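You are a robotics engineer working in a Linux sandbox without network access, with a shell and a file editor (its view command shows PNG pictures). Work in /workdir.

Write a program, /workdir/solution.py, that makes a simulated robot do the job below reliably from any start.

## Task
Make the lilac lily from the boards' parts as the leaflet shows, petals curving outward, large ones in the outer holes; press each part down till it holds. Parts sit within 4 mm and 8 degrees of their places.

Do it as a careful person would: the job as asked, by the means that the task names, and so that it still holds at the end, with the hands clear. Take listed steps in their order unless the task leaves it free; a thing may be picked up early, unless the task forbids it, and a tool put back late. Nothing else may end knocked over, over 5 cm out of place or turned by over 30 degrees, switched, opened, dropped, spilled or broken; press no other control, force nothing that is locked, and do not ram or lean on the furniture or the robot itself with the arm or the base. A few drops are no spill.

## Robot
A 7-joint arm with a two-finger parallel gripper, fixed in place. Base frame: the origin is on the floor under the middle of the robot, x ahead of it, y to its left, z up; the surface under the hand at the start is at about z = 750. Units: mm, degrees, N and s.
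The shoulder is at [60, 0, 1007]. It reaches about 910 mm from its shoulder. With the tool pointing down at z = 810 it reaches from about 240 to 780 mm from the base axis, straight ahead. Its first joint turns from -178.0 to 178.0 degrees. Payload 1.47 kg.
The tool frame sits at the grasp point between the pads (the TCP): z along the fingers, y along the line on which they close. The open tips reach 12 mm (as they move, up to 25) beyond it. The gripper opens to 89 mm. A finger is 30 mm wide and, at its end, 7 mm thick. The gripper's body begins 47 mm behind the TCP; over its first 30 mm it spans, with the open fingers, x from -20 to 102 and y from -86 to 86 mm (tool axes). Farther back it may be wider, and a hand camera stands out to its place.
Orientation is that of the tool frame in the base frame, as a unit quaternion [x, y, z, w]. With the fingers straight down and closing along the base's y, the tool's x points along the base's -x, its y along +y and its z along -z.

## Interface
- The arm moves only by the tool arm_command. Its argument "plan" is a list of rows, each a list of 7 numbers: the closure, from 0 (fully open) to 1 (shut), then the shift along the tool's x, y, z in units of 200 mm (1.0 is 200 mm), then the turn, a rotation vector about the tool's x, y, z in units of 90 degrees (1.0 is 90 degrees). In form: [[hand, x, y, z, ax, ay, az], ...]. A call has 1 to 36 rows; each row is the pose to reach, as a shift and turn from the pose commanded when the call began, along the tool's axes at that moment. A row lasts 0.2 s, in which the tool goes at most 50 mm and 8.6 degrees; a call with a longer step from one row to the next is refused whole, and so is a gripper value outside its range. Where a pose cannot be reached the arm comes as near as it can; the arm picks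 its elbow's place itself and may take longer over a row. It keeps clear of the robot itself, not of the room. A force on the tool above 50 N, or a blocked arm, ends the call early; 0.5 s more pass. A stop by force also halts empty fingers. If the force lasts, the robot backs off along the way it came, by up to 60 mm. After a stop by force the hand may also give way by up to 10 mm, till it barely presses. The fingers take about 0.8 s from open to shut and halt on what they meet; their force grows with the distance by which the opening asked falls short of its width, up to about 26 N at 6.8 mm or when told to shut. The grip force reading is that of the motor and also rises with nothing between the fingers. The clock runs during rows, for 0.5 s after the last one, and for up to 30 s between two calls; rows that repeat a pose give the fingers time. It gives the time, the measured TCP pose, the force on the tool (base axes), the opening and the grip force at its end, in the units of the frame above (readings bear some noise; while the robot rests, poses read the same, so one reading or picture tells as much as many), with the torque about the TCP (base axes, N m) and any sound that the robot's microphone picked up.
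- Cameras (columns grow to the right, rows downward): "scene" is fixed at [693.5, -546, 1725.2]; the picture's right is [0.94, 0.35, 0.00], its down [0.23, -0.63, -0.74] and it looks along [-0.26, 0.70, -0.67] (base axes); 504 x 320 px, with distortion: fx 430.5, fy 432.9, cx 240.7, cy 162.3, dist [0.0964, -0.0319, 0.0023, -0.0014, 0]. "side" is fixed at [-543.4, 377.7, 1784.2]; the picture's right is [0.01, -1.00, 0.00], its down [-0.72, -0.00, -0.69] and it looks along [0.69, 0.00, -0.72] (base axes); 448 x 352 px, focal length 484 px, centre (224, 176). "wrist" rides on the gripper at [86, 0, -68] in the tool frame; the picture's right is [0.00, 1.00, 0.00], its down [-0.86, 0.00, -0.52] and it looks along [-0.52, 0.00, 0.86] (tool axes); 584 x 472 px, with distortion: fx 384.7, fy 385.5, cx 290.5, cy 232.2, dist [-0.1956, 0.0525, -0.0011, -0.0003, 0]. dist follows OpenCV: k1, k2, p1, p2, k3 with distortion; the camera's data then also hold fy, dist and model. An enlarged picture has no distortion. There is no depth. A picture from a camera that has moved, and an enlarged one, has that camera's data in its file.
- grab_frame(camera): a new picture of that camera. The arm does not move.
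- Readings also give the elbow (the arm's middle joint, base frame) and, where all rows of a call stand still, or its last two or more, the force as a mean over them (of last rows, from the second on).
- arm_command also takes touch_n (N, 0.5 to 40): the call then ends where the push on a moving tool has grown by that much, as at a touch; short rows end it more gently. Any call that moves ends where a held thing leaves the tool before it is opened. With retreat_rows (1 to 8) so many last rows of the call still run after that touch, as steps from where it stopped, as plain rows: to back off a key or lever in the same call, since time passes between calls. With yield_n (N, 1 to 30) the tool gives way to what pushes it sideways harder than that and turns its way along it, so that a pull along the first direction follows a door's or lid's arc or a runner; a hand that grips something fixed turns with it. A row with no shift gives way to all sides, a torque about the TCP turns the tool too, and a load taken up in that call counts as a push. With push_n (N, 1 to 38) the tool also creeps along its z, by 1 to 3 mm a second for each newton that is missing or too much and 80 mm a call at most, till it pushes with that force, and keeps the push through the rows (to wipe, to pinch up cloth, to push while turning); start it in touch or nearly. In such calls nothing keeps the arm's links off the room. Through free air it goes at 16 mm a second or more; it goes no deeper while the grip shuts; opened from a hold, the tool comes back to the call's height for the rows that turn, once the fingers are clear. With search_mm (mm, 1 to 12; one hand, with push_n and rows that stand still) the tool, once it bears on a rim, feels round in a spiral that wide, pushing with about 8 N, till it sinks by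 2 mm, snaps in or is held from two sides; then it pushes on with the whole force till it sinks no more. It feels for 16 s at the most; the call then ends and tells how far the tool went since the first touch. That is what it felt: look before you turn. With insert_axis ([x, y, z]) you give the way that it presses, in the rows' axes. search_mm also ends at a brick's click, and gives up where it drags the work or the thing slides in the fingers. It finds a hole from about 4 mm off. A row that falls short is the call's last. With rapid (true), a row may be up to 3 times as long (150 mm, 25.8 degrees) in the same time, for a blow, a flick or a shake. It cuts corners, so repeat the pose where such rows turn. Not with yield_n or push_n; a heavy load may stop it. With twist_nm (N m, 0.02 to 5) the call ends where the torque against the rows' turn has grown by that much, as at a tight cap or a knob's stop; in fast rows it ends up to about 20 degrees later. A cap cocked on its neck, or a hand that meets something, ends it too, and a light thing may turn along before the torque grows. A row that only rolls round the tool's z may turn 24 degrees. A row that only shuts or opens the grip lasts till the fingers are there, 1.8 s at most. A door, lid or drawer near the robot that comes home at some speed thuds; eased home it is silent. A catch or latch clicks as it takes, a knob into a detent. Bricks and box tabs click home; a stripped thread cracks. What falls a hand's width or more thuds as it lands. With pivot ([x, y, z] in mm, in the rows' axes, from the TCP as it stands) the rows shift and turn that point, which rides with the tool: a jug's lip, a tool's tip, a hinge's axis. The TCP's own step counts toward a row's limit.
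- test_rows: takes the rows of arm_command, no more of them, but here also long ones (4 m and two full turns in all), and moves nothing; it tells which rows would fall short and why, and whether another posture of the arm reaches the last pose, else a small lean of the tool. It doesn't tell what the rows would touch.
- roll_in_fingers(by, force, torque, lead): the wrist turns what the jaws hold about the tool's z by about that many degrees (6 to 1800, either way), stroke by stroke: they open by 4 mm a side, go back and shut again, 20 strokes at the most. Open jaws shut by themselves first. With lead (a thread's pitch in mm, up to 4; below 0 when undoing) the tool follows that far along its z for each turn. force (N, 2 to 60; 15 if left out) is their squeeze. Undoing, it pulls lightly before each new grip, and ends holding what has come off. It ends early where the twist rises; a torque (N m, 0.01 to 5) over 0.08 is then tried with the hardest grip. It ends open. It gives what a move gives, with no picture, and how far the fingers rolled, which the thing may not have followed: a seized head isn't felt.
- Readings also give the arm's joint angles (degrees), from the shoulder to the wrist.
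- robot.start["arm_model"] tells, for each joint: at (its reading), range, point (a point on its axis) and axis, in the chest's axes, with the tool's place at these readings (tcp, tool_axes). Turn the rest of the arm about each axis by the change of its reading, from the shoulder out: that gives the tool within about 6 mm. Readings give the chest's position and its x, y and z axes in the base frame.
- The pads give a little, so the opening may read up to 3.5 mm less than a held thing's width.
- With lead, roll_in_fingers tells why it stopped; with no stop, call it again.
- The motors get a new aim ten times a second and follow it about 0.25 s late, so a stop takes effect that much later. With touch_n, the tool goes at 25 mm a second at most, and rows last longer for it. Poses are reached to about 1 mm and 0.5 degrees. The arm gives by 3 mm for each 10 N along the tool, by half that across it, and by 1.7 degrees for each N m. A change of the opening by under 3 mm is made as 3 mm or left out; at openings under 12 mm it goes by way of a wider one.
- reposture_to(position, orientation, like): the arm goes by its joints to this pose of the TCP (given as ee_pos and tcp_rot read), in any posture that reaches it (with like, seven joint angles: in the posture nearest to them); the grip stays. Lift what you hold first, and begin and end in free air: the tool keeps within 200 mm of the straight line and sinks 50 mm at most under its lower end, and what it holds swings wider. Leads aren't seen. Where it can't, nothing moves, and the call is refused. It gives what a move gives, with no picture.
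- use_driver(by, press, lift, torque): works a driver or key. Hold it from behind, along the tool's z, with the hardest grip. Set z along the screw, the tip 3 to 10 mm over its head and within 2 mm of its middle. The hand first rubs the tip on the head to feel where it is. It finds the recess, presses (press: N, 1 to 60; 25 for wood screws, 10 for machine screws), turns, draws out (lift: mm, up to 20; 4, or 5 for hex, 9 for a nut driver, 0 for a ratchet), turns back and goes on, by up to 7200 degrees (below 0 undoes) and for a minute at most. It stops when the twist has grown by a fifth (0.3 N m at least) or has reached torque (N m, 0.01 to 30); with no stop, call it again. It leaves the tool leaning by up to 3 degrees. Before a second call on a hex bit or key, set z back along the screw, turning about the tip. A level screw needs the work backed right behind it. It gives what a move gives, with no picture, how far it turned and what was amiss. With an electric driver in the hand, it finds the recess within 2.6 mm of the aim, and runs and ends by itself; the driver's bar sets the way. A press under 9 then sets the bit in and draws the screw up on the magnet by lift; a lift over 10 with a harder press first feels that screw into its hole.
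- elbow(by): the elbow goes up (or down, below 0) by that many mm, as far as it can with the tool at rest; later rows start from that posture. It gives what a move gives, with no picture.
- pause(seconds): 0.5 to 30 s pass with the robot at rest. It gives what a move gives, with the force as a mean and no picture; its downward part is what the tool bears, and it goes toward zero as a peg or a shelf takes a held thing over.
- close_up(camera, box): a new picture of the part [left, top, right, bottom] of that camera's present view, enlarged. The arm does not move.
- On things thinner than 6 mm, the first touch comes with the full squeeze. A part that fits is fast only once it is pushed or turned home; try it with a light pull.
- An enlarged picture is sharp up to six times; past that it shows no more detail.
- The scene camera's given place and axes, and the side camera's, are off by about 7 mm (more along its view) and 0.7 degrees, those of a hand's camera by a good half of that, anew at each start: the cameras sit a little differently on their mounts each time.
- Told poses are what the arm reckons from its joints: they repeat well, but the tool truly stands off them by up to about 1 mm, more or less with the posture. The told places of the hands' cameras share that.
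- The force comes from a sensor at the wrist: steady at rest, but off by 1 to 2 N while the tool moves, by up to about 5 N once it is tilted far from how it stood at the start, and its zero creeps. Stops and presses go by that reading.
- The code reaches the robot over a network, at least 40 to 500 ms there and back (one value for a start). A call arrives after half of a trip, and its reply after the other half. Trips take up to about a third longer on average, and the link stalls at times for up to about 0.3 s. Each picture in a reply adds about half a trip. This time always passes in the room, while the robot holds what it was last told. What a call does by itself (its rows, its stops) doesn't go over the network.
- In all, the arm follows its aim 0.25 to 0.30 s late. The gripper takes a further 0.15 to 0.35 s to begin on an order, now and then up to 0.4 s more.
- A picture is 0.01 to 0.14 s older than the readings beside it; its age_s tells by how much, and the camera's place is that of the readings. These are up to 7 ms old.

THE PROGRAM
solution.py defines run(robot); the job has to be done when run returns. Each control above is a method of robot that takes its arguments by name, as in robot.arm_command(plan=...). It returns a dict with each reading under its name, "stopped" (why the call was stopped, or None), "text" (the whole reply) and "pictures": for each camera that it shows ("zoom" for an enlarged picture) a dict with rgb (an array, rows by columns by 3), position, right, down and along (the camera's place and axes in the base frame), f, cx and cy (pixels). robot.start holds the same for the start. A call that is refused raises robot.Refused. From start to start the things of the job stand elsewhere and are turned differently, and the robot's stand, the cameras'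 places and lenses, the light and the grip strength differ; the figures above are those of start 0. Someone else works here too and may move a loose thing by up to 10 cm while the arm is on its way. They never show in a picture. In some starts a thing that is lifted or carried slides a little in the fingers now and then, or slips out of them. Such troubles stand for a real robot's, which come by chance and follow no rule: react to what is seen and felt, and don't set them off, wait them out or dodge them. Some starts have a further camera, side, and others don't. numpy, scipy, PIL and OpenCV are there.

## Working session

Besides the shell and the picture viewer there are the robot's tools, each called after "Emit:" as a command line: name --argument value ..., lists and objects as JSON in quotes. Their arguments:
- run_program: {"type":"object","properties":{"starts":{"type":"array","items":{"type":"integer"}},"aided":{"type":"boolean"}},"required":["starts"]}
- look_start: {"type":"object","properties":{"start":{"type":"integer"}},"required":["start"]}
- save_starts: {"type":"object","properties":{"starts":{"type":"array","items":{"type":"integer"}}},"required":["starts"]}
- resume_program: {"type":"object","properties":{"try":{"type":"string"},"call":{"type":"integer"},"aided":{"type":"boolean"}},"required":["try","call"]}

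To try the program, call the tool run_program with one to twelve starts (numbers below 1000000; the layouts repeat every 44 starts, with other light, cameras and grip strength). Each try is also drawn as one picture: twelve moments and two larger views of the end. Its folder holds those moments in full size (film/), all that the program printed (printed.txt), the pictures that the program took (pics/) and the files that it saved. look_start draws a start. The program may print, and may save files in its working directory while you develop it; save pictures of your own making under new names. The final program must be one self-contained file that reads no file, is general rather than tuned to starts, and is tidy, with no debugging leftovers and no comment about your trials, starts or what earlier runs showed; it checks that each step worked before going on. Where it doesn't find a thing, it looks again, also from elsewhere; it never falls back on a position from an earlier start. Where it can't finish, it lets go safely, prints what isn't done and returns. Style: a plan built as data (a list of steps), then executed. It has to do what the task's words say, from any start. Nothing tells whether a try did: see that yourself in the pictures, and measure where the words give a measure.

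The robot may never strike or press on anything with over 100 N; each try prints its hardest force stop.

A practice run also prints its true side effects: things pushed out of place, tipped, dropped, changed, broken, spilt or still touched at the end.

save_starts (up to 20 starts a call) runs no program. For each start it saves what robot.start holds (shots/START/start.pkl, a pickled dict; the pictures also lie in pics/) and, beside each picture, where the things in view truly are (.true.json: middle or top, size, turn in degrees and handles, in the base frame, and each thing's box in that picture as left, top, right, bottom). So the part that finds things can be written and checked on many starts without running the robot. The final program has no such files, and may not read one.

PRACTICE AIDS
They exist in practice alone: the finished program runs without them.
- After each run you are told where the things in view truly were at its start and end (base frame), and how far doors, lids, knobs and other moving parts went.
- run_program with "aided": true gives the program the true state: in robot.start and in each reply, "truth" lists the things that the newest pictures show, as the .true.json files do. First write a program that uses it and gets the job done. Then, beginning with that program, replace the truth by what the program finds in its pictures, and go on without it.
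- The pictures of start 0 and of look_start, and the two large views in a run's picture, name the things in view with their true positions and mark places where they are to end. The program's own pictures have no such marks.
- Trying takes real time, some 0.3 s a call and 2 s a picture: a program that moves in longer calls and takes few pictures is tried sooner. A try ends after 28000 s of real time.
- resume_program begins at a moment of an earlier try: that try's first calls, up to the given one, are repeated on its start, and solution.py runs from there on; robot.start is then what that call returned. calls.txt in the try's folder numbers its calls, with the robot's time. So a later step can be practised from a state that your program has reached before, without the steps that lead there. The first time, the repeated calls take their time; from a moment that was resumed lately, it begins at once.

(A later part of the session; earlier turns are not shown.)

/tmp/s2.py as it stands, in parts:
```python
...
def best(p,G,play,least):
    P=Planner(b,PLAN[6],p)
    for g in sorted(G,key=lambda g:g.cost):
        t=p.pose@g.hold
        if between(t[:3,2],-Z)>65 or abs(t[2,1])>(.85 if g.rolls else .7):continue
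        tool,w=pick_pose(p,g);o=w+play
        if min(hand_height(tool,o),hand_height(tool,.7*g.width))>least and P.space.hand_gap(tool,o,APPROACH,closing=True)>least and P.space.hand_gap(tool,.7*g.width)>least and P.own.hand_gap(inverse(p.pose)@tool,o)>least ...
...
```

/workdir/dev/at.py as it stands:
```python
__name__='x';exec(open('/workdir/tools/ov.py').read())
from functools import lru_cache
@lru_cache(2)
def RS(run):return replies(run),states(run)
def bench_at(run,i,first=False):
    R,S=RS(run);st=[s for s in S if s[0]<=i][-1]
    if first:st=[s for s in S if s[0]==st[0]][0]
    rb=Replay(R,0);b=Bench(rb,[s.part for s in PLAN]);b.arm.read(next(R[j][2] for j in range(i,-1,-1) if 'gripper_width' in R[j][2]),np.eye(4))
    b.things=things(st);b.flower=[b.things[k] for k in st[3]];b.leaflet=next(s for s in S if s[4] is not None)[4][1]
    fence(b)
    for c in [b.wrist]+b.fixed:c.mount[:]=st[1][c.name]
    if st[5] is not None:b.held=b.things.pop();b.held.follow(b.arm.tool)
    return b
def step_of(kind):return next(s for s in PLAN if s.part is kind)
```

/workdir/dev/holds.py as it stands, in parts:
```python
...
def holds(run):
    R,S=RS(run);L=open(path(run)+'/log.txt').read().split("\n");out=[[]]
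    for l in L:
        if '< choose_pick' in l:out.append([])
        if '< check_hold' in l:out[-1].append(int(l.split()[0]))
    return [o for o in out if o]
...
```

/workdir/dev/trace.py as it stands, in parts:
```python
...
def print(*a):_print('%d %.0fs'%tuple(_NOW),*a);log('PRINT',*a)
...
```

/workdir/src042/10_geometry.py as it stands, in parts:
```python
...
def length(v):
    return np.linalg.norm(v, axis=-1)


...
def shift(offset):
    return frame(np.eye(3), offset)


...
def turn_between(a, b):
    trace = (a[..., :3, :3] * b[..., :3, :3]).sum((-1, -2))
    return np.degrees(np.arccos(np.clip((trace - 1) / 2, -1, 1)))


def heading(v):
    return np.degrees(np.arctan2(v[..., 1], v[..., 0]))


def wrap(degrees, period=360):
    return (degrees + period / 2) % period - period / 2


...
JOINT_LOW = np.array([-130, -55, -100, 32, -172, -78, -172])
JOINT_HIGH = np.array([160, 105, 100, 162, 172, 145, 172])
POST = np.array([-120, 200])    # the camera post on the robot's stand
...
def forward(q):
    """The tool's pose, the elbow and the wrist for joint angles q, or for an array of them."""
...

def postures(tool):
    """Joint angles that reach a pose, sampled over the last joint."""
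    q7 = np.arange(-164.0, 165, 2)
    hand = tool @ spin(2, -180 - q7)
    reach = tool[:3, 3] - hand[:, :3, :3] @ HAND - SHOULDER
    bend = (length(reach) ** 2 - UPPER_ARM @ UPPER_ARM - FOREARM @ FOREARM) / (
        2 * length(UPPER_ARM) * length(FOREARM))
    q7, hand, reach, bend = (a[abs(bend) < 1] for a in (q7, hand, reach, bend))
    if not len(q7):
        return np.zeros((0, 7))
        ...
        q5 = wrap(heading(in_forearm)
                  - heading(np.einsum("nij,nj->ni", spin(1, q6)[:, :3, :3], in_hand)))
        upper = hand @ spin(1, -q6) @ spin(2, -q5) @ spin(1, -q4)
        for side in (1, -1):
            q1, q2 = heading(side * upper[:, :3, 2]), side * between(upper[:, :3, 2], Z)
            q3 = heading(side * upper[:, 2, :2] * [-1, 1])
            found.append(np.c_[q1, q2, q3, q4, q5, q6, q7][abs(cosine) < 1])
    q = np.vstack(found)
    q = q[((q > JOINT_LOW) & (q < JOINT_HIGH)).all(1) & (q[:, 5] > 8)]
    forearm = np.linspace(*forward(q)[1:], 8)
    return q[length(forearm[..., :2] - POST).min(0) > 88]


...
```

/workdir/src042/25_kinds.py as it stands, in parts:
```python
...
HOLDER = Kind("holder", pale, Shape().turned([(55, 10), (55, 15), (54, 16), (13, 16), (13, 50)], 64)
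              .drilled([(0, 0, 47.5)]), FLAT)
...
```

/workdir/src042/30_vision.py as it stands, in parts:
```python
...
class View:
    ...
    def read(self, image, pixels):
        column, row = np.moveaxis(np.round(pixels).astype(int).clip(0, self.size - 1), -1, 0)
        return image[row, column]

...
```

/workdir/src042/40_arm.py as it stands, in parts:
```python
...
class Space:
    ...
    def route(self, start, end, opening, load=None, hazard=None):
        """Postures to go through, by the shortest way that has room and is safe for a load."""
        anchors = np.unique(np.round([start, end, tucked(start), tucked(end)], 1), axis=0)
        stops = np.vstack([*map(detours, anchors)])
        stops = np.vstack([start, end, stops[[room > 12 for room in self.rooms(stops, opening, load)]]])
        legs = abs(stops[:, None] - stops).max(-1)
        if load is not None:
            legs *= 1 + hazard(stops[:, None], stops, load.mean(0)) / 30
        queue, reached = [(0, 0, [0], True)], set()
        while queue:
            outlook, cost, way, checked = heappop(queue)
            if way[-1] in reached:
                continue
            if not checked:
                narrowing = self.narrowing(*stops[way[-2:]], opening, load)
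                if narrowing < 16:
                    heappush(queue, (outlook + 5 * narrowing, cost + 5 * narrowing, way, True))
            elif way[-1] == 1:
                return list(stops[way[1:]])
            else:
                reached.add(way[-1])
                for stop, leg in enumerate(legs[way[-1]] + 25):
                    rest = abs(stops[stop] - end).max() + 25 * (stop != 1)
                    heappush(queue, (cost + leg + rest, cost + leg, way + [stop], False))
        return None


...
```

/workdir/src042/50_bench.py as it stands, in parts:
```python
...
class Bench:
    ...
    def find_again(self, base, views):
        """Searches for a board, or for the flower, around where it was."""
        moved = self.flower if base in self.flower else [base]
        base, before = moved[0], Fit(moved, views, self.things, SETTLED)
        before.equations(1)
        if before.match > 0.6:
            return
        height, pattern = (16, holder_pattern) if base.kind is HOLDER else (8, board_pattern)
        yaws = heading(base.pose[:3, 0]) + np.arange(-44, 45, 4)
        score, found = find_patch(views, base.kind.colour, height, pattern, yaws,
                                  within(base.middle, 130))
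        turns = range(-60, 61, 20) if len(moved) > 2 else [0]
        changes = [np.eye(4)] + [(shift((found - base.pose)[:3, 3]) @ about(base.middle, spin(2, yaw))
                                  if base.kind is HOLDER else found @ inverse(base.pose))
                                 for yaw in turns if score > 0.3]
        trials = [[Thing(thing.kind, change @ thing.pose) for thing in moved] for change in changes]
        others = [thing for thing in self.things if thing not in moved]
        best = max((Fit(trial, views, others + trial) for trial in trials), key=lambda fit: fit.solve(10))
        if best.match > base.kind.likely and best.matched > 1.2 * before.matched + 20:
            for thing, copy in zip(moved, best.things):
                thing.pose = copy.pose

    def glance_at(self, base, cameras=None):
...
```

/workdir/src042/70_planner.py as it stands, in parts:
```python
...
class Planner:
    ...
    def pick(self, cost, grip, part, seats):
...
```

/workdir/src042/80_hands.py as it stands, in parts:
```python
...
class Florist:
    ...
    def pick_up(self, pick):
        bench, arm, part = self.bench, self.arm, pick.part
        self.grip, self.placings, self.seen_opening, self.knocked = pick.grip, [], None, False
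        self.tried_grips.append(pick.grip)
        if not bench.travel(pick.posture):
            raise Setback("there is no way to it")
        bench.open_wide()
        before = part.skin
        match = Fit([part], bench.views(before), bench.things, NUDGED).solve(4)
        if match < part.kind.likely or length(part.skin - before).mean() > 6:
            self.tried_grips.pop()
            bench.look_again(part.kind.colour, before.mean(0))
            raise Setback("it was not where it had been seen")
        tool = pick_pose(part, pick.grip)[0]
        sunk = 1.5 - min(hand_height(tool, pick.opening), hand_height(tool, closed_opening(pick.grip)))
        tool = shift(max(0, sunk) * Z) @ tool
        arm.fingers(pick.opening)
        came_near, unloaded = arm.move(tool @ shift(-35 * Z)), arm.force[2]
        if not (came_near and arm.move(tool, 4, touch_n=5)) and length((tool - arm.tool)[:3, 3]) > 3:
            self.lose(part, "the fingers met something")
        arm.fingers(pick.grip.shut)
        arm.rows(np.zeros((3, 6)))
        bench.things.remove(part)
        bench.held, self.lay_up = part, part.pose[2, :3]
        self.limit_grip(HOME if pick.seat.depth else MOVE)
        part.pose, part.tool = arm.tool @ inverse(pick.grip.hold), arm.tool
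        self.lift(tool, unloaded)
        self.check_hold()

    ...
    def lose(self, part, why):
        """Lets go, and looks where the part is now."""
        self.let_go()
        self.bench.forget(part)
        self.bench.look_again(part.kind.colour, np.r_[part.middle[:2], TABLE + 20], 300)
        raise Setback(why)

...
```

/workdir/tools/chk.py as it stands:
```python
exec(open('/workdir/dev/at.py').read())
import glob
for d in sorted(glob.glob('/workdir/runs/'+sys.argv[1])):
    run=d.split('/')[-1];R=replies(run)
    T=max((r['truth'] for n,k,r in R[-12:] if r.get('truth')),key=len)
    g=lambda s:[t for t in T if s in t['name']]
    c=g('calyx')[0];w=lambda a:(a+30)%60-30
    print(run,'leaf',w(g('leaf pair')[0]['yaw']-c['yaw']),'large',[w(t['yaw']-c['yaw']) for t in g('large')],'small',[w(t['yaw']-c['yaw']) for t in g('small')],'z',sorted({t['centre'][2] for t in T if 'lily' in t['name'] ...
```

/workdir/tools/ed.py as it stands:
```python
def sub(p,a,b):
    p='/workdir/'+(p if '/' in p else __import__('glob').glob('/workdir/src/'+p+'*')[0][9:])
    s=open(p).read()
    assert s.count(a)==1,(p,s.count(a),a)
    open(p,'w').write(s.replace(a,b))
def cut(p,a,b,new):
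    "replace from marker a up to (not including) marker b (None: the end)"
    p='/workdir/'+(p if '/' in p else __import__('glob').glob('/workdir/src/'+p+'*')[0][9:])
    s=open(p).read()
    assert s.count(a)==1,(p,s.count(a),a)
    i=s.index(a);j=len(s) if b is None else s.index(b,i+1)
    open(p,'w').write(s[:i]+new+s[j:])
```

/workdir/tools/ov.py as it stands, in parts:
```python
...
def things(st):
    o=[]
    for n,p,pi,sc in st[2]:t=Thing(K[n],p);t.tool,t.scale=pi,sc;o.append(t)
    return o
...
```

```bash
cd /workdir && grep -E "calyx@" runs/042_start242/log.txt | cut -c1-190 | sed -n '1,200p' | awk 'NR%2==0' | tail -32; grep -E "snap|fit misfit" runs/042_start242/log.txt | cut -c1-190 | head -40
```

```text
  27   31.4     fit turn_to_holes 0.52 [ 0.9 -0.5 -0.1  0.   0.   0. ] sc 1.00 calyx@[662.8  62.8 809.4] err[-2.4 -0.  14.8] tilt 158/0 yaw 103/27
  27   31.4     fit turn_to_holes 0.51 [0.1 0.7 0.4 0.  0.  0. ] sc 1.00 calyx@[655.6  48.1 800.5] err[-4.9 -3.7 11.5] tilt 129/0 yaw 65/27
  27   31.4     fit turn_to_holes 0.70 [-0.  -0.1  0.2  0.  -0.   0. ] sc 1.00 calyx@[655.5  47.3 800.3] err[-5.  -4.5 11.3] tilt 129/0 yaw 65/27
  27   31.4     fit turn_to_holes 0.55 [-0.3 -0.2 -0.   0.  -0.  -0. ] sc 1.00 calyx@[655.2  47.1 800.1] err[-5.4 -4.6 11. ] tilt 129/0 yaw 65/27
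  27   31.4     fit turn_to_holes 0.16 [ 0.3 -1.2  0.9 -0.  -0.  -0. ] sc 1.00 calyx@[689.1  73.8 765.5] err[5.9 3.4 0.6] tilt 50/0 yaw 74/27
  27   31.4     fit turn_to_holes 0.42 [ 0.6 -0.5  0.1  0.   0.   0. ] sc 1.00 calyx@[689.3  74.5 764.6] err[ 6.2  4.  -0.2] tilt 50/0 yaw 74/27
  27   31.4     fit recognise 0.47 sc 1.00 calyx@[688.6  75.4 765.2] err[5.4 4.6 0. ] tilt 52/0 yaw 86/27
  27   31.4     fit turn_to_holes 0.83 [ 0.3  0.3  1.8 -0.   0.  -0. ] sc 1.00 calyx@[672.1  60.1 813.6] err[ 0.2 -0.3 17.6] tilt 178/0 yaw 133/27
  27   31.4     fit turn_to_holes 0.62 [ 0.3 -0.4 -0.2 -0.  -0.   0. ] sc 1.00 calyx@[672.2  59.5 811.6] err[ 0.2 -1.  15.6] tilt 178/0 yaw 133/27
  27   31.4     fit recognise 0.86 sc 1.00 calyx@[672.   59.4 756.4] err[-0.2 -0.8 -1.6] tilt 3/0 yaw 147/27
  27   31.4     fit turn_to_holes 0.83 [ 0.3 -0.1  1.   0.   0.  -0. ] sc 1.00 calyx@[672.5  61.8 812.9] err[ 0.3 -0.  16.9] tilt 177/0 yaw -66/27
  27   31.4     fit turn_to_holes 0.70 [ 0.1 -0.3 -0.4  0.   0.   0. ] sc 1.00 calyx@[672.3  61.6 811.5] err[ 0.1 -0.3 15.5] tilt 177/0 yaw -66/27
  27   31.4     fit recognise 0.87 sc 1.00 calyx@[672.1  59.4 756.4] err[-0.1 -0.8 -1.6] tilt 3/0 yaw -93/27
  95  123.3 < choose_pick calyx@[672.5  60.  756.7] err[ 0.1 -0.4 -1.3] tilt 2/0 yaw -93/27 cost 12/0 up [ 3.   2.2 99.9] hold [-0.  -0.  41.8] z [   0.    0. -100.] w 46.0 open 60 tilt 2 
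 110  140.3     fit turn_to_holes 0.62 [-0.2  0.   0.1  0.   0.   0. ] sc 1.00 calyx@[673.2  61.2 819. ] err[ 0.9 -0.6  1. ] tilt 1/0 yaw -93/27
 110  140.3     fit turn_to_holes 0.72 [ 0.4  1.7  0.7 -0.   0.  -0. ] sc 1.00 calyx@[672.3  59.7 818.4] err[-0.  -2.2  0.4] tilt 1/0 yaw -93/27
 110  140.3     fit turn_to_holes 0.69 [-0.7  1.6  0.5 -0.  -0.   0. ] sc 1.00 calyx@[673.9  53.7 815.8] err[-0.6 -3.6 -2.9] tilt 16/0 yaw -95/27
 110  140.3     fit turn_to_holes 0.16 [-1.6 -0.1  0.5 -0.  -0.2  0. ] sc 1.00 calyx@[678.   55.2 811.5] err[ 0.8 -1.  -8.2] tilt 24/0 yaw -97/27
 110  140.3     fit turn_to_holes 0.36 [-0.3 -0.1 -0.1 -0.  -0.  -0. ] sc 1.00 calyx@[679.   54.2 812.1] err[ 1.7 -2.  -7.6] tilt 24/0 yaw -97/27
 110  140.3     fit turn_to_holes 0.68 [0.8 1.4 0.7 0.  0.  0. ] sc 1.00 calyx@[671.   61.6 817.2] err[-0.5 -1.2 -0.8] tilt 3/0 yaw -93/27
 110  140.3     fit turn_to_holes 0.45 [ 1.3 -1.  -2.  -0.   0.   0. ] sc 1.00 calyx@[659.6  74.6 826.1] err[-3.2  3.4  3. ] tilt 43/0 yaw -103/27
 110  140.3     fit turn_to_holes 0.61 [0.4 1.6 0.7 0.  0.  0. ] sc 1.00 calyx@[657.1  73.5 823.5] err[-5.7  2.3  0.4] tilt 43/0 yaw -103/27
 110  140.3     fit turn_to_holes 0.68 [ 0.1 -0.   0.1  0.   0.  -0. ] sc 1.00 calyx@[658.3  77.8 814.6] err[-5.2  6.2 -8.4] tilt 43/0 yaw -99/27
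 110  140.3     fit fit_in_hand 0.53 sc 0.98 calyx@[673.4  61.1 819.1] err[ 1.  -0.7  1.1] tilt 1/0 yaw -93/27
 116  144.6     fit turn_to_holes 0.73 [-0.   0.3  0.1 -0.  -0.  -0. ] sc 1.00 calyx@[544.2 372.1 936. ] err[-1.2  0.8 -2. ] tilt 2/1 yaw -82/39
 116  144.6     fit fit_in_hand 0.71 sc 1.00 calyx@[544.5 372.4 936.1] err[-0.9  1.  -1.9] tilt 2/1 yaw -82/39
 121  149.9     fit turn_to_holes 0.63 [ 0.3  0.3  0.2 -0.  -0.  -0. ] sc 1.00 calyx@[546.5 371.1 898.4] err[-1.4  1.  -2.6] tilt 0/1 yaw -82/39
 121  149.9     fit fit_in_hand 0.64 sc 1.00 calyx@[546.5 371.6 898.6] err[-1.4  1.5 -2.4] tilt 0/1 yaw -82/39
 138  171.4     fit turn_to_holes 0.86 [-0.1  0.5  0.5  0.   0.1  0.1] sc 1.00 calyx@[548.4 370.4 896.2] err[-0.3 -0.4  0.2] tilt 2/0 yaw -83/39
 138  171.4     fit turn_to_holes 0.82 [-0.2 -0.5 -0.4 -0.1  0.   0. ] sc 1.00 calyx@[548.4 369.4 895.2] err[-0.4 -1.4 -0.8] tilt 2/0 yaw -83/39
 138  171.4     fit add_fast 0.81 sc 1.00 calyx@[548.7 370.3 895.7] err[-0.1 -0.9 -0.3] tilt 2/0 yaw -82/39
 204  261.1     fit confirm 0.90 [ 0.1 -0.7 -0.   0.   0.   0. ] sc 1.00 calyx@[548.3 370.7 894.6] err[-0.2  1.  -1.4] tilt 2/0 yaw -82/39
  54   78.1   . rows 6 {'push_n': 21.9} [550.2 371.3 907.2] F [-3.5 -3.8 20.4] w 5.60 26.90 snap  
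 123  154.4   . rows 6 {'push_n': 25.7} [548.4 372.4 934.4] F [-5.6 -3.7 24. ] w 45.60 27.40 snap  
 206  265.8   . rows 6 {'push_n': 15.8} [523.7 403.4 994.6] F [-4.  -1.1 15.2] w 17.60 27.90 snap  
 215  273.4     fit misfit 0.87 [ 0.6  1.   1.9 -0.6  0.6 -2.9] sc 1.00 large petal@[536.8 383.8 916.5] err[-0.2  0.2 -0.2] tilt 1/0 yaw 35/34
 215  273.4     fit misfit 0.86 [ 0.6  1.   1.7 -0.4  0.8 -2.8] sc 1.00 large petal@[536.6 384.  916.2] err[-0.3  0.3 -0.3] tilt 1/0 yaw 35/34
 279  359.8   . rows 6 {'push_n': 15.8} [532.9 330.6 993.9] F [-4.7 -4.7 16.3] w 17.60 27.20 snap  
 288  367.6     fit misfit 0.84 [ 0.5 -0.6  1.4  0.9  0.4  0.9] sc 1.00 large petal@[541.6 356.1 916.9] err[-0.6  0.7 -0. ] tilt 1/0 yaw 159/160
 288  367.6     fit misfit 0.83 [ 0.4 -0.6  1.3  0.8  0.4  0.9] sc 1.00 large petal@[541.6 356.  916.8] err[-0.6  0.7 -0.1] tilt 1/0 yaw 159/160
 524  691.2   . rows 6 {'push_n': 16.3} [586.5 375.2 989.3] F [ 0.5 -2.  15.1] w 17.20 27.80 snap  
 534  699.9     fit misfit 0.77 [-0.3  0.6  1.3 -0.3  0.   0.3] sc 1.00 large petal@[564.2 372.6 917.1] err[-0.1 -0.8  0.4] tilt 0/0 yaw -84/-84
 534  699.9     fit misfit 0.77 [-0.3  0.6  1.2 -0.3 -0.   0.3] sc 1.00 large petal@[564.3 372.6 917. ] err[-0.  -0.9  0.4] tilt 0/0 yaw -84/-84
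 569  749.4   . rows 6 {'push_n': 16.2} [ 557.7  394.  1007.1] F [-1.4 -0.1 15.8] w 12.80 27.60 snap  
 579  757.8     fit misfit 0.75 [-0.6 -0.8  0.8  0.6 -0.1  0.1] sc 1.00 small petal@[551.7 380.4 917.1] err[ 0.2 -1.4  0.3] tilt 1/0 yaw -24/-23
 579  757.8     fit misfit 0.73 [-0.6 -0.6  0.7  0.5 -0.1 -0.1] sc 1.00 small petal@[551.6 380.5 916.9] err[ 0.2 -1.3  0.1] tilt 1/0 yaw -24/-23
 649  845.4   . rows 6 {'push_n': 15.8} [ 522.3  368.  1008.4] F [-2.7 -2.3 15.5] w 12.80 27.80 snap  
 659  853.9     fit misfit 0.77 [ 0.2 -0.7  1.2 -0.2  0.3 -1. ] sc 1.00 small petal@[537.1 368.9 917.4] err[ 0.3 -0.3  0.6] tilt 0/0 yaw 95/95
 659  853.9     fit misfit 0.76 [-0.3 -0.6  0.6 -0.2 -0.7  0.1] sc 1.00 small petal@[537.5 369.2 917. ] err[-0.  -0.3 -0.2] tilt 1/0 yaw 96/95
 725  931.0   . rows 6 {'push_n': 16.7} [ 563.2  351.2 1007.1] F [ 0.  -4.3 15.9] w 12.80 27.80 snap  
 734  938.6     fit misfit 0.60 [ 1.4 -2.2 -1.1  2.9  1.2 -2.8] sc 1.00 small petal@[554.2 363.3 916.1] err[-0.2 -1.4 -1.7] tilt 3/0 yaw -147/-147
 734  938.6     fit misfit 0.55 [ 0.2 -0.5  0.   0.1 -1.4 -1.4] sc 1.00 small petal@[555.1 362.4 916.6] err[-0.9  0.  -0.2] tilt 1/0 yaw -146/-147
 767  982.0   . rows 6 {'push_n': 16.8} [ 545.4  372.3 1021.1] F [-1.1 -2.2 15.6] w 20.80 27.30 snap  
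 781  998.1     fit misfit 0.80 [-0.3  0.4 -0.5  0.6  0.3 -1. ] sc 1.00 large petal@[537.  384.5 915.8] err[-1.   0.5 -0.5] tilt 0/0 yaw 35/34
 781  998.1     fit misfit 0.79 [-0.3  0.4 -0.5  0.5  0.2 -1.1] sc 1.00 large petal@[537.1 384.4 916. ] err[-1.   0.5 -0.5] tilt 0/0 yaw 35/34
 781  998.1     fit misfit 0.85 [ 2.4 -0.7 -1.3  0.8  0.1  4. ] sc 1.00 large petal@[541.5 356.1 916.3] err[-0.6  0.7 -0.6] tilt 1/0 yaw 160/160
 781  998.1     fit misfit 0.84 [ 2.3 -0.7 -1.2  0.9  0.3  4. ] sc 1.00 large petal@[541.3 356.1 916.4] err[-0.7  0.7 -0.5] tilt 1/0 yaw 160/160
 781  998.1     fit misfit 0.75 [ 1.   1.4 -1.2  0.1  0.4  0.3] sc 1.00 large petal@[564.5 373.4 916.6] err[ 0.4 -0.1 -0.1] tilt 0/0 yaw -84/-84
 781  998.1     fit misfit 0.75 [ 0.9  1.3 -1.2 -0.2  0.5  0.5] sc 1.00 large petal@[564.4 373.  916.6] err[ 0.3 -0.3 -0.1] tilt 1/0 yaw -84/-84
 781  998.1     fit misfit 0.78 [-1.   1.4 -0.6  0.6  2.7  3.6] sc 1.00 small petal@[548.9 381.7 916.7] err[-1.4  0.4 -0.5] tilt 3/0 yaw -21/-23
 781  998.1     fit misfit 0.73 [-0.2  1.  -0.4 -0.2  0.9  2.6] sc 1.00 small petal@[551.1 380.7 916.8] err[-0.3 -0.1 -0.4] tilt 1/0 yaw -22/-23
 781  998.1     fit misfit 0.82 [ 0.1  0.2  0.2  0.3 -0.6 -1.3] sc 1.00 small petal@[537.8 369.7 917.2] err[0.2 0.3 0. ] tilt 1/0 yaw 94/95
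 781  998.1     fit misfit 0.81 [ 0.   0.2  0.1  0.1 -0.3 -0.8] sc 1.00 small petal@[537.4 369.5 917.1] err[ 0.1  0.1 -0. ] tilt 0/0 yaw 95/95
 781  998.1     fit misfit 0.64 [ 0.9 -0.3 -1.5  0.1 -0.4 -3.5] sc 1.00 small petal@[555.4 362.  916.1] err[-0.4 -0.7 -0.8] tilt 0/0 yaw -148/-147
 781  998.1     fit misfit 0.65 [ 0.5  0.  -1.2  0.8  0.3 -3.2] sc 1.00 small petal@[554.3 362.9 916.5] err[-0.9 -0.2 -0.7] tilt 1/0 yaw -148/-147
```

```bash
cd /workdir && (for g in '031*' '032*' '035*' '036*' '041*' '042*'; do python tools/chk.py "$g"; done) > /tmp/chk.txt 2>&1; python - <<'E'
import re,numpy as np
L=[];S=[];F=[]
for l in open('/tmp/chk.txt'):
    m=re.match(r'(\S+) leaf (\S+) large \[(.*?)\] small \[(.*?)\]',l)
    if not m:continue
    a=eval('['+m[3]+']');b=eval('['+m[4]+']')
    if max(map(abs,a+b+[0]))>=4:print(m[1],m[2],a,b)
    if max(map(abs,a+b+[0]))<10:L+=a;S+=b;F.append(float(m[2]))
for v in (L,S,F):print(len(v),np.mean(v),np.std(v),np.bincount(np.abs(v).astype(int)))
E
```

```text
031_start1 0.0 [3.0, 1.0, 1.0] [1.0, 4.0, 1.0]
032_start14 -21.0 [1.0, 0.0, 0.0] [4.0, 5.0, 0.0]
032_start21 0.0 [-2.0, -2.0, -2.0] [-4.0, -2.0, -3.0]
032_start23 0.0 [2.0, 2.0, 1.0] [2.0, 4.0, 0.0]
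035_start10 1.0 [1.0, 2.0, 4.0] [4.0, 7.0, 1.0]
035_start14 -1.0 [2.0, 6.0, 6.0] [2.0, 6.0, 5.0]
035_start57 0.0 [-4.0, -5.0, -4.0] [-5.0, -5.0, -3.0]
035_start66 -1.0 [0.0, 5.0, 5.0] [3.0, 2.0, 0.0]
036_start14 0.0 [0.0, 4.0, 0.0] [0.0, 1.0, -4.0]
036_start45 0.0 [1.0, 0.0, 0.0] [1.0, 9.0, -1.0]
036_start66 -2.0 [0.0, 4.0, 1.0] [-2.0, 4.0, 2.0]
041_start100 1.0 [-3.0, -1.0, -4.0] [-2.0, 0.0, -2.0]
041_start147 0.0 [0.0, -1.0, 1.0] [0.0, -5.0, -2.0]
041_start186 0.0 [-1.0, -1.0, -2.0] [-1.0, -1.0, -4.0]
042_start242 0.0 [1.0, -3.0, -5.0] [-6.0, -2.0, -4.0]
192 0.026041666666666668 1.7091509095446258 [65 74 30 11  6  4  2]
192 -0.015625 2.1468886462448395 [50 59 46 19  9  5  2  1  0  1]
64 -0.34375 2.8074607633055177 [34 22  6  0  0  1  0  0  0  0  0  0  0  0  0  0  0  0  0  0  0  1]
```

```bash
cd /workdir && cat dev/holds.py | head -60; cat dev/trace.py | head -70
```

```text
# collects in-hand checks: [(run,[(call,state index,...)])] grouped by grip
exec(open('/workdir/dev/at.py').read())
NAME={'stem':'taped lily','leaf pair':'leaf pair','calyx':'calyx','large petal':'large lily','small petal':'small lily','stamen bunch':'lily stamen'}
def mid(th):c=th.kind.shape.corners;return apply(th.pose,(c.min(0)+c.max(0))/2)
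def holds(run):
    R,S=RS(run);L=open(path(run)+'/log.txt').read().split("\n");out=[[]]
    for l in L:
        if '< choose_pick' in l:out.append([])
        if '< check_hold' in l:out[-1].append(int(l.split()[0]))
    return [o for o in out if o]
def truth(R,i,th):
    T=[t for j in (i,i-1,i-2) for t in R[j][2].get('truth',[]) if NAME[th.kind.name] in t['name']]
    return min(T,key=lambda t:length(mid(th)-t['centre'])) if T else None
def tool_at(R,i):
    r=next(R[j][2] for j in range(i,-1,-1) if 'gripper_width' in R[j][2]);return frame(Rotation.from_quat(r['tcp_rot']).as_matrix(),r['ee_pos']),r['gripper_width']
if len(sys.argv)>1 and sys.argv[1][0]=='0':
  for run in sys.argv[1:]:
    R,S=RS(run)
    for h in holds(run):
        o=[]
        for i in h[:3]:
            st=[s for s in S if s[0]==i][0];th=things(st)[-1];t=truth(R,i,th);tool,w=tool_at(R,i)
            if t is None:break
            o.append((apply(inverse(tool),t['centre']),apply(inverse(tool),mid(th)),w,tool))
        if len(o)==3:print(run[2:],h[0],th.kind.name[:5],'w %.0f'%o[0][2],'true slip',o[1][0]-o[0][0],o[2][0]-o[0][0],'fit slip',o[2][1]-o[0][1],'down',-o[0][3][2,:3])
def views_for(R,S,i,th):
    V=[view_at(R,S,j) for j in (i-2,i-1,i)]
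    for v in V:v.distance=length(th.middle-v.pose[:3,3]);v.scale=v.focus/v.distance
    return V
def debias(R):
    "for runs up to 028: moves the tool readings into the cameras' frame"
    A=[]
    for i,(n,k,r) in enumerate(R):
        if n=='close_up' and k['camera']=='wrist':tool=tool_at(R,i)[0];cam=camera_pose(r['pictures']['zoom'])@inverse(CAMERA);A.append(np.r_[(cam-tool)[:3,3],untwist(cam@inverse(tool))[3:]])
    m=np.mean(A,0)
    for n,k,r in R:
        if 'gripper_width' in r:r['ee_pos']=r['ee_pos']+m[:3];r['tcp_rot']=(Rotation.from_rotvec(m[3:],degrees=True)*Rotation.from_quat(r['tcp_rot'])).as_quat()

_NAME={'holder':'stem holder','petal board':'petal board','stem board':'stem board','stem':'taped lily','leaf pair':'leaf pair','calyx':'calyx','large petal':'large lily','small petal':'small lily','stamen bunch':'lily stamen'}
def _err(th):
    c=th.kind.shape.corners;m=(c.min(0)+c.max(0))/2
    if th.kind.freedom is FLAT:m[2]=c[:,2].max()/2
    c=apply(th.pose,m);t=[t for t in _SPY[0].last if _NAME[th.kind.name] in t['name']]
    o='%s@%s'%(th.kind.name,np.round(th.pose[:3,3],1))
    if not t:return o+' tilt %.0f yaw %.0f'%(between(th.pose[:3,2],Z),heading(th.pose[:3,0]))
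    t=min(t,key=lambda t:length(c-t['centre']))
    return o+' err%s tilt %.0f/%.0f yaw %.0f/%.0f'%(c-t['centre'],between(th.pose[:3,2],Z),t['tilt'],heading(th.pose[:3,0]),t['yaw'])
_SPY=[];_B=[]
def _state():
    b=_B[0];return [(t.kind.name,t.pose.copy(),t.tool,t.scale) for t in b.things+([b.held] if b.held else [])]
def _wrap(cls,name,after=None,before=None):
    f=getattr(cls,name)
    def g(self,*a,**k):
        if before:log('>',name,before(self,*a,**k))
        t=_time.process_time();r=f(self,*a,**k);t=_time.process_time()-t
        if after:log('<',name,after(self,r,*a,**k),'cpu %.1f'%t if t>1.5 else '')
        if _B:
            b=_B[0];_pickle.dump((_NOW[0],{c.name:c.mount.copy() for c in [b.wrist]+b.fixed},_state(),[b.things.index(t) for t in b.flower],[b.masts,b.leaflet] if name=='take_stock' else None,inverse(b.held.tool)@b.held.pose if b.held else None),_ST);_ST.flush()
        return r
    setattr(cls,name,g)
_ST=open('states.pkl','wb')
_solve=Fit.solve
import sys as _sys
def _s(self,*a):
    r=_solve(self,*a);c=_sys._getframe(1).f_code.co_name
    if c not in('recognise','best_fit','discover','<genexpr>','<listcomp>','<lambda>'):log('    fit',c,'%.2f'%r,self.motion[:6],'sc %.2f'%self.things[0].scale,_err(self.things[-1]))
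    return r
Fit.solve=_s
_bf=best_fit
def best_fit(t,*a,**k):
    r=_bf(t,*a,**k);log('    fit',_sys._getframe(1).f_code.co_name,'%.2f'%r,'sc %.2f'%t.scale,_err(t));return r
_wrap(Bench,'take_stock',lambda s,r:'%s\n      '%[untwist(c.mount) for c in [s.wrist]+s.fixed]+'\n      '.join(map(_err,s.things)))
_wrap(Bench,'look_again',lambda s,r,c,*a:'\n      '.join(_err(t) for t in s.loose_parts() if t.kind.colour is c),lambda s,*a:a[1:])
_wrap(Florist,'choose_pick',lambda s,p,*a:'%s cost %.0f/%.0f up %s hold %s z %s w %.1f open %.0f tilt %.0f'%(_err(p.part),p.cost,p.grip.cost,100*p.part.pose[2,:3],p.grip.hold[:3,3],100*p.grip.hold[:3,2],p.grip.width,p.opening,between(pick_pose(p.part,p.grip)[0][:3,2],-Z)))
_wrap(Florist,'check_hold',lambda s,r,*a:untwist(inverse(s.bench.held.tool)@s.bench.held.pose@s.grip.hold))
_wrap(Florist,'line_up',None,lambda s,seat:'%s %s final=%s up %s yaw %.0f'%(seat.base.kind.name,seat.spot,seat.final,100*seat.turn[2,:3],heading(seat.turn[:3,0])))
_wrap(Bench,'find_again',lambda s,r,b,*a:_err(s.group(b)[0]))
_wrap(Florist,'lower',lambda s,r,seat,*a:'%s h %.1f'%(r,s.foot_offset(seat)[2]))
_wrap(Florist,'insert',lambda s,r,seat,*a:s.foot_offset(seat))
_wrap(Florist,'inspect',lambda s,r,part,seat,*a:'%s %s up %s'%(part in s.bench.flower or (not seat.final and part in s.bench.things and length((part.pose-seat.pose)[:3,3])<5),untwist(inverse(seat.pose)@part.pose),100*part.pose[2,:3]))
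_wrap(Bench,'add_fast',lambda s,r,part,pose:'%s %s up %s'%(part in s.flower,untwist(inverse(pose)@part.pose),100*part.pose[2,:3]))
_wrap(Bench,'misfit',lambda s,r,part,v:'%.2f %s'%(r,_err(part)))
_wrap(Bench,'align_cameras',lambda s,r,*a:'%s'%[untwist(c.mount) for c in s.cameras])
_wrap(Bench,'review',lambda s,r:'%d in flower'%len(s.flower))
_wrap(Florist,'carry_out',lambda s,r,st:'======== %s %s'%(st.part.name,r))
_print=print
def print(*a):_print('%d %.0fs'%tuple(_NOW),*a);log('PRINT',*a)
_init=Bench.__init__
def _i(s,*a):_init(s,*a);_B.append(s)
Bench.__init__=_i
_run=run
def run(robot):
    _SPY.append(Spy(robot))
    try:_run(_SPY[0])
    except _Enough:print('time limit')
```

```bash
cd /workdir && cat dev/at.py; cat > dev/drift.py <<'E'
exec(open('/workdir/dev/holds.py').read())
for d in sorted(sum((glob.glob('/workdir/runs/'+a[1:]) for a in sys.argv[1:]),[])):
    run=d.split('/')[-1];R,S=RS(run);T={};t=None
    for i,(n,k,r) in enumerate(R):
        for u in r.get('truth',[]):
            if 'calyx' in u['name']:t=u
        T[i]=t
    o=[];last=None
    for st in S:
        c=[st[2][k] for k in st[3] if st[2][k][0]=='calyx']
        if c:
            e=wrap(heading(c[0][1][:3,0])-T[st[0]]['yaw'],60)
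            if last is None or abs(e-last)>0.35:o.append('%d:%.1f(%.1f)'%(st[0],e,T[st[0]]['yaw']));last=e
    print(run,' '.join(o))
E
timeout 550 python dev/drift.py x042_start242 x035_start14 x035_start57 x035_start10 x035_start66 x041_start100 x032_start21 x042_start248 x042_start236
```

```text
__name__='x';exec(open('/workdir/tools/ov.py').read())
from functools import lru_cache
@lru_cache(2)
def RS(run):return replies(run),states(run)
def bench_at(run,i,first=False):
    R,S=RS(run);st=[s for s in S if s[0]<=i][-1]
    if first:st=[s for s in S if s[0]==st[0]][0]
    rb=Replay(R,0);b=Bench(rb,[s.part for s in PLAN]);b.arm.read(next(R[j][2] for j in range(i,-1,-1) if 'gripper_width' in R[j][2]),np.eye(4))
    b.things=things(st);b.flower=[b.things[k] for k in st[3]];b.leaflet=next(s for s in S if s[4] is not None)[4][1]
    fence(b)
    for c in [b.wrist]+b.fixed:c.mount[:]=st[1][c.name]
    if st[5] is not None:b.held=b.things.pop();b.held.follow(b.arm.tool)
    return b
def step_of(kind):return next(s for s in PLAN if s.part is kind)
032_start21 185:0.4(-174.0) 245:0.1(-174.0) 256:-2.5(-174.0) 273:5.0(-174.0) 318:-2.8(-174.0)
035_start10 159:2.7(91.0) 230:2.1(91.0) 389:1.7(91.0) 602:2.2(91.0)
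035_start14 177:1.3(101.0) 270:3.3(101.0) 508:4.3(101.0) 531:5.3(101.0) 666:3.5(101.0) 670:2.9(101.0) 812:3.4(101.0) 1258:2.9(101.0) 1301:2.4(101.0) 1313:2.9(101.0) 1357:3.4(101.0) 1366:4.2(101.0) 1380:3.4(101.0) 1396:2.5(101.0)
035_start57 219:-2.6(-71.0) 257:-4.7(-71.0) 319:-5.3(-71.0) 330:-4.0(-71.0)
035_start66 135:0.6(45.0) 343:2.5(45.0) 367:1.9(45.0) 542:2.4(45.0) 557:2.7(45.0) 603:3.2(45.0) 604:3.6(45.0) 627:2.7(45.0) 693:3.2(45.0) 708:3.6(45.0) 752:3.2(45.0) 841:3.7(45.0) 867:4.1(45.0) 884:3.6(45.0) 1088:3.2(45.0) 1097:3.9(45.0) 1120:3.4(45.0) 1151:4.0(45.0) 1253:2.8(45.0) 1385:3.3(45.0) 1393:3.8(45.0) 1416:3.5(45.0) 1425:4.4(45.0) 1428:3.1(43.0) 1670:2.5(43.0) 1685:1.8(43.0) 1718:2.3(43.0) 1719:2.7(43.0)
041_start100 226:-0.7(175.0)
042_start236 205:0.1(91.0)
042_start242 138:-0.9(39.0) 434:-3.3(39.0)
042_start248 136:-0.5(-93.0)
```

```bash
cd /workdir && cat > dev/drift2.py <<'E'
exec(open('/workdir/dev/holds.py').read())
for d in sorted(sum((glob.glob('/workdir/runs/'+a[1:]) for a in sys.argv[1:]),[])):
    run=d.split('/')[-1]
    try:R,S=RS(run)
    except Exception as e:print(run,'-');continue
    T={};t=h=None;mv=[]
    for i,(n,k,r) in enumerate(R):
        for u in (r.get('truth',[]) if isinstance(r,dict) else []):
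            if 'calyx' in u['name']:t=u
            if 'stem holder' in u['name']:
                if h is None:h=u
                if length(np.subtract(u['centre'],h['centre']))>3 or abs(wrap(u['yaw']-h['yaw']))>1.5:mv.append('HOLDER@%d %s %.0f'%(i,np.subtract(u['centre'],h['centre'])[:2],wrap(u['yaw']-h['yaw'])));h=u
        T[i]=t
    o=[];last=None
    for st in S:
        c=[st[2][k] for k in st[3] if st[2][k][0]=='calyx']
        if c:
            e=wrap(heading(c[0][1][:3,0])-T[st[0]]['yaw'],60)
            if last is None or abs(e-last)>0.9:o.append('%d:%.1f'%(st[0],e));last=e
    print(run,' '.join(o),*mv,flush=True)
E
(timeout 570 python dev/drift2.py 'x042*' 'x036*' > /tmp/a.txt 2>&1 &  timeout 570 python dev/drift2.py 'x041*' 'x035*' 'x032*' > /tmp/b.txt 2>&1; wait); cat /tmp/a.txt /tmp/b.txt
```

```text
036_start10 161:1.1
036_start14 153:0.4
036_start28 147:-0.4 348:1.8 363:-0.4
036_start45 138:0.2
036_start54 161:1.0
036_start57 192:-0.0
036_start58 196:-0.1
036_start66 215:1.0
042_start100 213:0.1
042_start111 257:0.3
042_start116 135:0.1
042_start222 162:-0.3
042_start225 137:-0.2
042_start234 135:0.5
042_start236 205:0.1
042_start237 179:0.1
042_start239 136:0.3
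042_start242 138:-0.9 434:-3.3
042_start248 136:-0.5
042_start249 161:0.5
032_start13 180:0.9
032_start14 185:-21.0 185:-1.9 201:-2.9 322:-1.8 387:-0.5 479:-1.6 534:-0.5 862:0.8 897:1.9 934:0.5
032_start15 168:-0.1 204:-1.2 350:-0.1 HOLDER@341 [ 6. -9.] -13 HOLDER@342 [-1. -7.] -7 HOLDER@343 [1. 1.] 0
032_start18 171:0.6
032_start19 133:0.0
032_start20 164:0.3 192:-0.8 202:0.3
032_start21 185:0.4 256:-2.5 273:5.0 318:-2.8
032_start22 182:-2.6 258:-1.2
032_start23 221:0.5
032_start25 136:-0.6 774:-2.2 783:-0.7
032_start26 179:0.4 216:-0.7 547:-13.5 563:8.5 580:0.1 731:-1.0 HOLDER@546 [-6. 62.] 73 HOLDER@560 [-4. 20.] -23
032_start27 235:0.1 325:-1.2
035_start0 166:0.3
035_start10 159:2.7 389:1.7
035_start14 177:1.3 270:3.3 508:4.3 531:5.3 666:3.5 1301:2.4 1357:3.4
035_start15 165:-1.4 165:-0.0
035_start17 216:0.2 253:-1.0
035_start24 134:-0.3 362:-1.3
035_start26 181:-0.2 512:-1.1
035_start28 136:1.0 181:-0.4 277:1.3 316:-0.2
035_start57 219:-2.6 257:-4.7
035_start6 159:0.1 452:1.2
035_start66 135:0.6 343:2.5 604:3.6 1670:2.5 HOLDER@1426 [ 0. -3.] -2
035_start7 134:-0.2 207:-1.2
041_start100 226:-0.7
041_start106 178:-0.3
041_start111 236:0.2
041_start115 221:-0.3
041_start116 134:-0.2
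041_start139 137:0.6
041_start147 159:-0.1
041_start181 166:0.6
041_start186 168:-0.8
041_start27 166:0.2
041_start45 138:-0.1
041_start92 160:0.7
```

```bash
cd /workdir && PYTHONPATH=tools python - <<'E'
from ed import *
sub('50','''            for thing, copy in zip(moved, best.things):
                thing.pose = copy.pose
''','''            seen = best.things[0]
            offset, turn = seen.middle - base.middle, turn_between(seen.pose, base.pose)
            unturned = base.kind is HOLDER and length(offset) < 3 and turn < 8
            for thing, copy in zip(moved, best.things):
                thing.pose = shift(offset) @ thing.pose if unturned else copy.pose
''')
sub('50','''        """Searches for a board, or for the flower, around where it was."""
''','''        """Searches for a board, or for the flower, around where it was. A flower that is hardly
        off its place keeps its turn, which was measured from close by."""
''')
sub('10','''    q = q[((q > JOINT_LOW) & (q < JOINT_HIGH)).all(1) & (q[:, 5] > 8)]
    forearm = np.linspace(*forward(q)[1:], 8)
    return q[length(forearm[..., :2] - POST).min(0) > 88]
''','''    q = q[((q > JOINT_LOW) & (q < JOINT_HIGH)).all(1) & (q[:, 5] > 8)]
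    return q[clears_stand(q)]
''')
sub('10','''def postures(tool):
''','''def clears_stand(q):
    forearm = np.linspace(*forward(q)[1:], 8)
    return (length(forearm[..., :2] - POST).min(0) > 88) & (q[..., 1] > -45)


def postures(tool):
''')
sub('40','''        stops = np.vstack([*map(detours, anchors)])
''','''        stops = np.vstack([*map(detours, anchors)])
        stops = stops[clears_stand(stops)]
''')
sub('80','''            self.lose(part, "the fingers met something")
''','''            self.tried_grips.append(pick.grip)
            self.lose(part, "the fingers met something")
''')
E
cat > /tmp/t.py <<'E'
import glob
exec(''.join(open(f).read() for f in sorted(glob.glob('/workdir/src/*.py'))))
for q in ([87.4,-2.9,33.7,154.2,-67.1,65.2,-64.9],[101.7,-8.4,23.9,160.2,-62.6,65.3,-63.6],[116.2,-53.5,-2.7,146.7,-47.6,75.3,92.3],[100.8,11.5,33.,131.4,-63.2,108.8,138.9],[112.5,-2.,24.,138.4,-56.2,107.1,134.6],[37.8,-22.3,-16.6,138.5,97.8,-14.1,-18.4]):
    q=np.array(q);print(clears_stand(q),length(np.linspace(*forward(q)[1:], 8)[...,:2]-POST).min())
E
python /tmp/t.py; python tools/lg.py 042_start237 560 580 v | cut -c1-190 | head -30
```

```text
False 50.51474023540129
False 40.23441811699806
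False 146.26000419744557
False 15.151724883016197
False 28.69387365957736
True 286.90160177920467
560 r1 [492.3 408.2 782.7] F [1.5 0.3 1.8] w 6.10 27.40
561 r3 [492.1 408.3 782.7] F [1 0 2.2] w 4.30 25.80
562 r3 [491.6 407.8 792.7] F [0.5 -0.5 -0.8] w 4.30 25.90
563 r5 [492.5 407.4 840.7] F [0.6 0 -0.7] w 4.30 25.60
566 in_hand 0.70 sc 0.48 small@[502.7 473 819] err[0 -0.8 -1.2] tilt 89/89 yaw 17/61
566 < check_hold [-1.4 0.5 0.6 4.3 0.9 -1.7]
568 < find_again holder@[449.8 -33.7 749.8] err[-1.2 0.3 -0.2] tilt 0/0 yaw -4/-10
569 . swing [39.2 -1.9 9.8 149.5 79.7 9.8 -94.8] dq 29 dt 4.7 off 0
569 ! refused reposture_to it found no way there; nothing moved [37.8 -22.3 -16.6 138.5 97.8 -14.1 -18.4] from [39.2 -1.9 9.8 149.5 79.7 9.8 -94.8]
570 . swing [36.9 -11.9 -2 143.7 90.4 -1.7 -58.2] dq 38 dt 2.1 off 2
570 ! refused reposture_to it found no way there; nothing moved [37.8 -22.3 -16.6 138.5 97.8 -14.1 -18.4] from [36.9 -11.9 -2 143.7 90.4 -1.7 -58.2]
573 in_hand 0.82 sc 0.48 small@[562.8 237.9 971.3] err[-0.5 0.1 -0.1] tilt 109/109 yaw -105/-106
573 < check_hold [-1.7 0.1 -0.1 3.3 2.2 -4]
573 PRINT small: the arm was stopped on its way
575 < find_again holder@[449.8 -33.7 749.8] err[-1.2 0.3 -0.2] tilt 0/0 yaw -4/-10
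575 ! refused reposture_to it found no way there; nothing moved [5 -45.7 15.9 148.7 39.3 32.7 -5.9] from [36.9 -11.9 -2 143.7 90.4 -1.7 -58.2]
576 . swing [21.6 -28.7 6.4 146.3 64.4 15.3 -31.7] dq 26 dt 4.4 off 1
577 . swing [5.8 -45.6 15.4 149 38.4 32.2 -5.2] dq 26 dt 1.4 off 1
577 ! refused reposture_to it found no way there; nothing moved [-18.5 -22.7 -9 144.9 122.8 0.6 66.7] from [5.8 -45.6 15.4 149 38.4 32.2 -5.2]
578 . swing [-6 -34.2 2.9 147 80.2 16.2 31.1] dq 42 dt 2.4 off 0
578 ! refused reposture_to it found no way there; nothing moved [-18.5 -22.7 -9 144.9 122.8 0.6 66.7] from [-6 -34.2 2.9 147 80.2 16.2 31.1]
579 . swing [-12.4 -28.4 -3 145.9 102.3 8.5 48.4] dq 21 dt 1.6 off 1
580 . swing [-17.7 -22.7 -9.8 144.8 122.9 0.2 66.7] dq 21 dt 1.3 off 1
```

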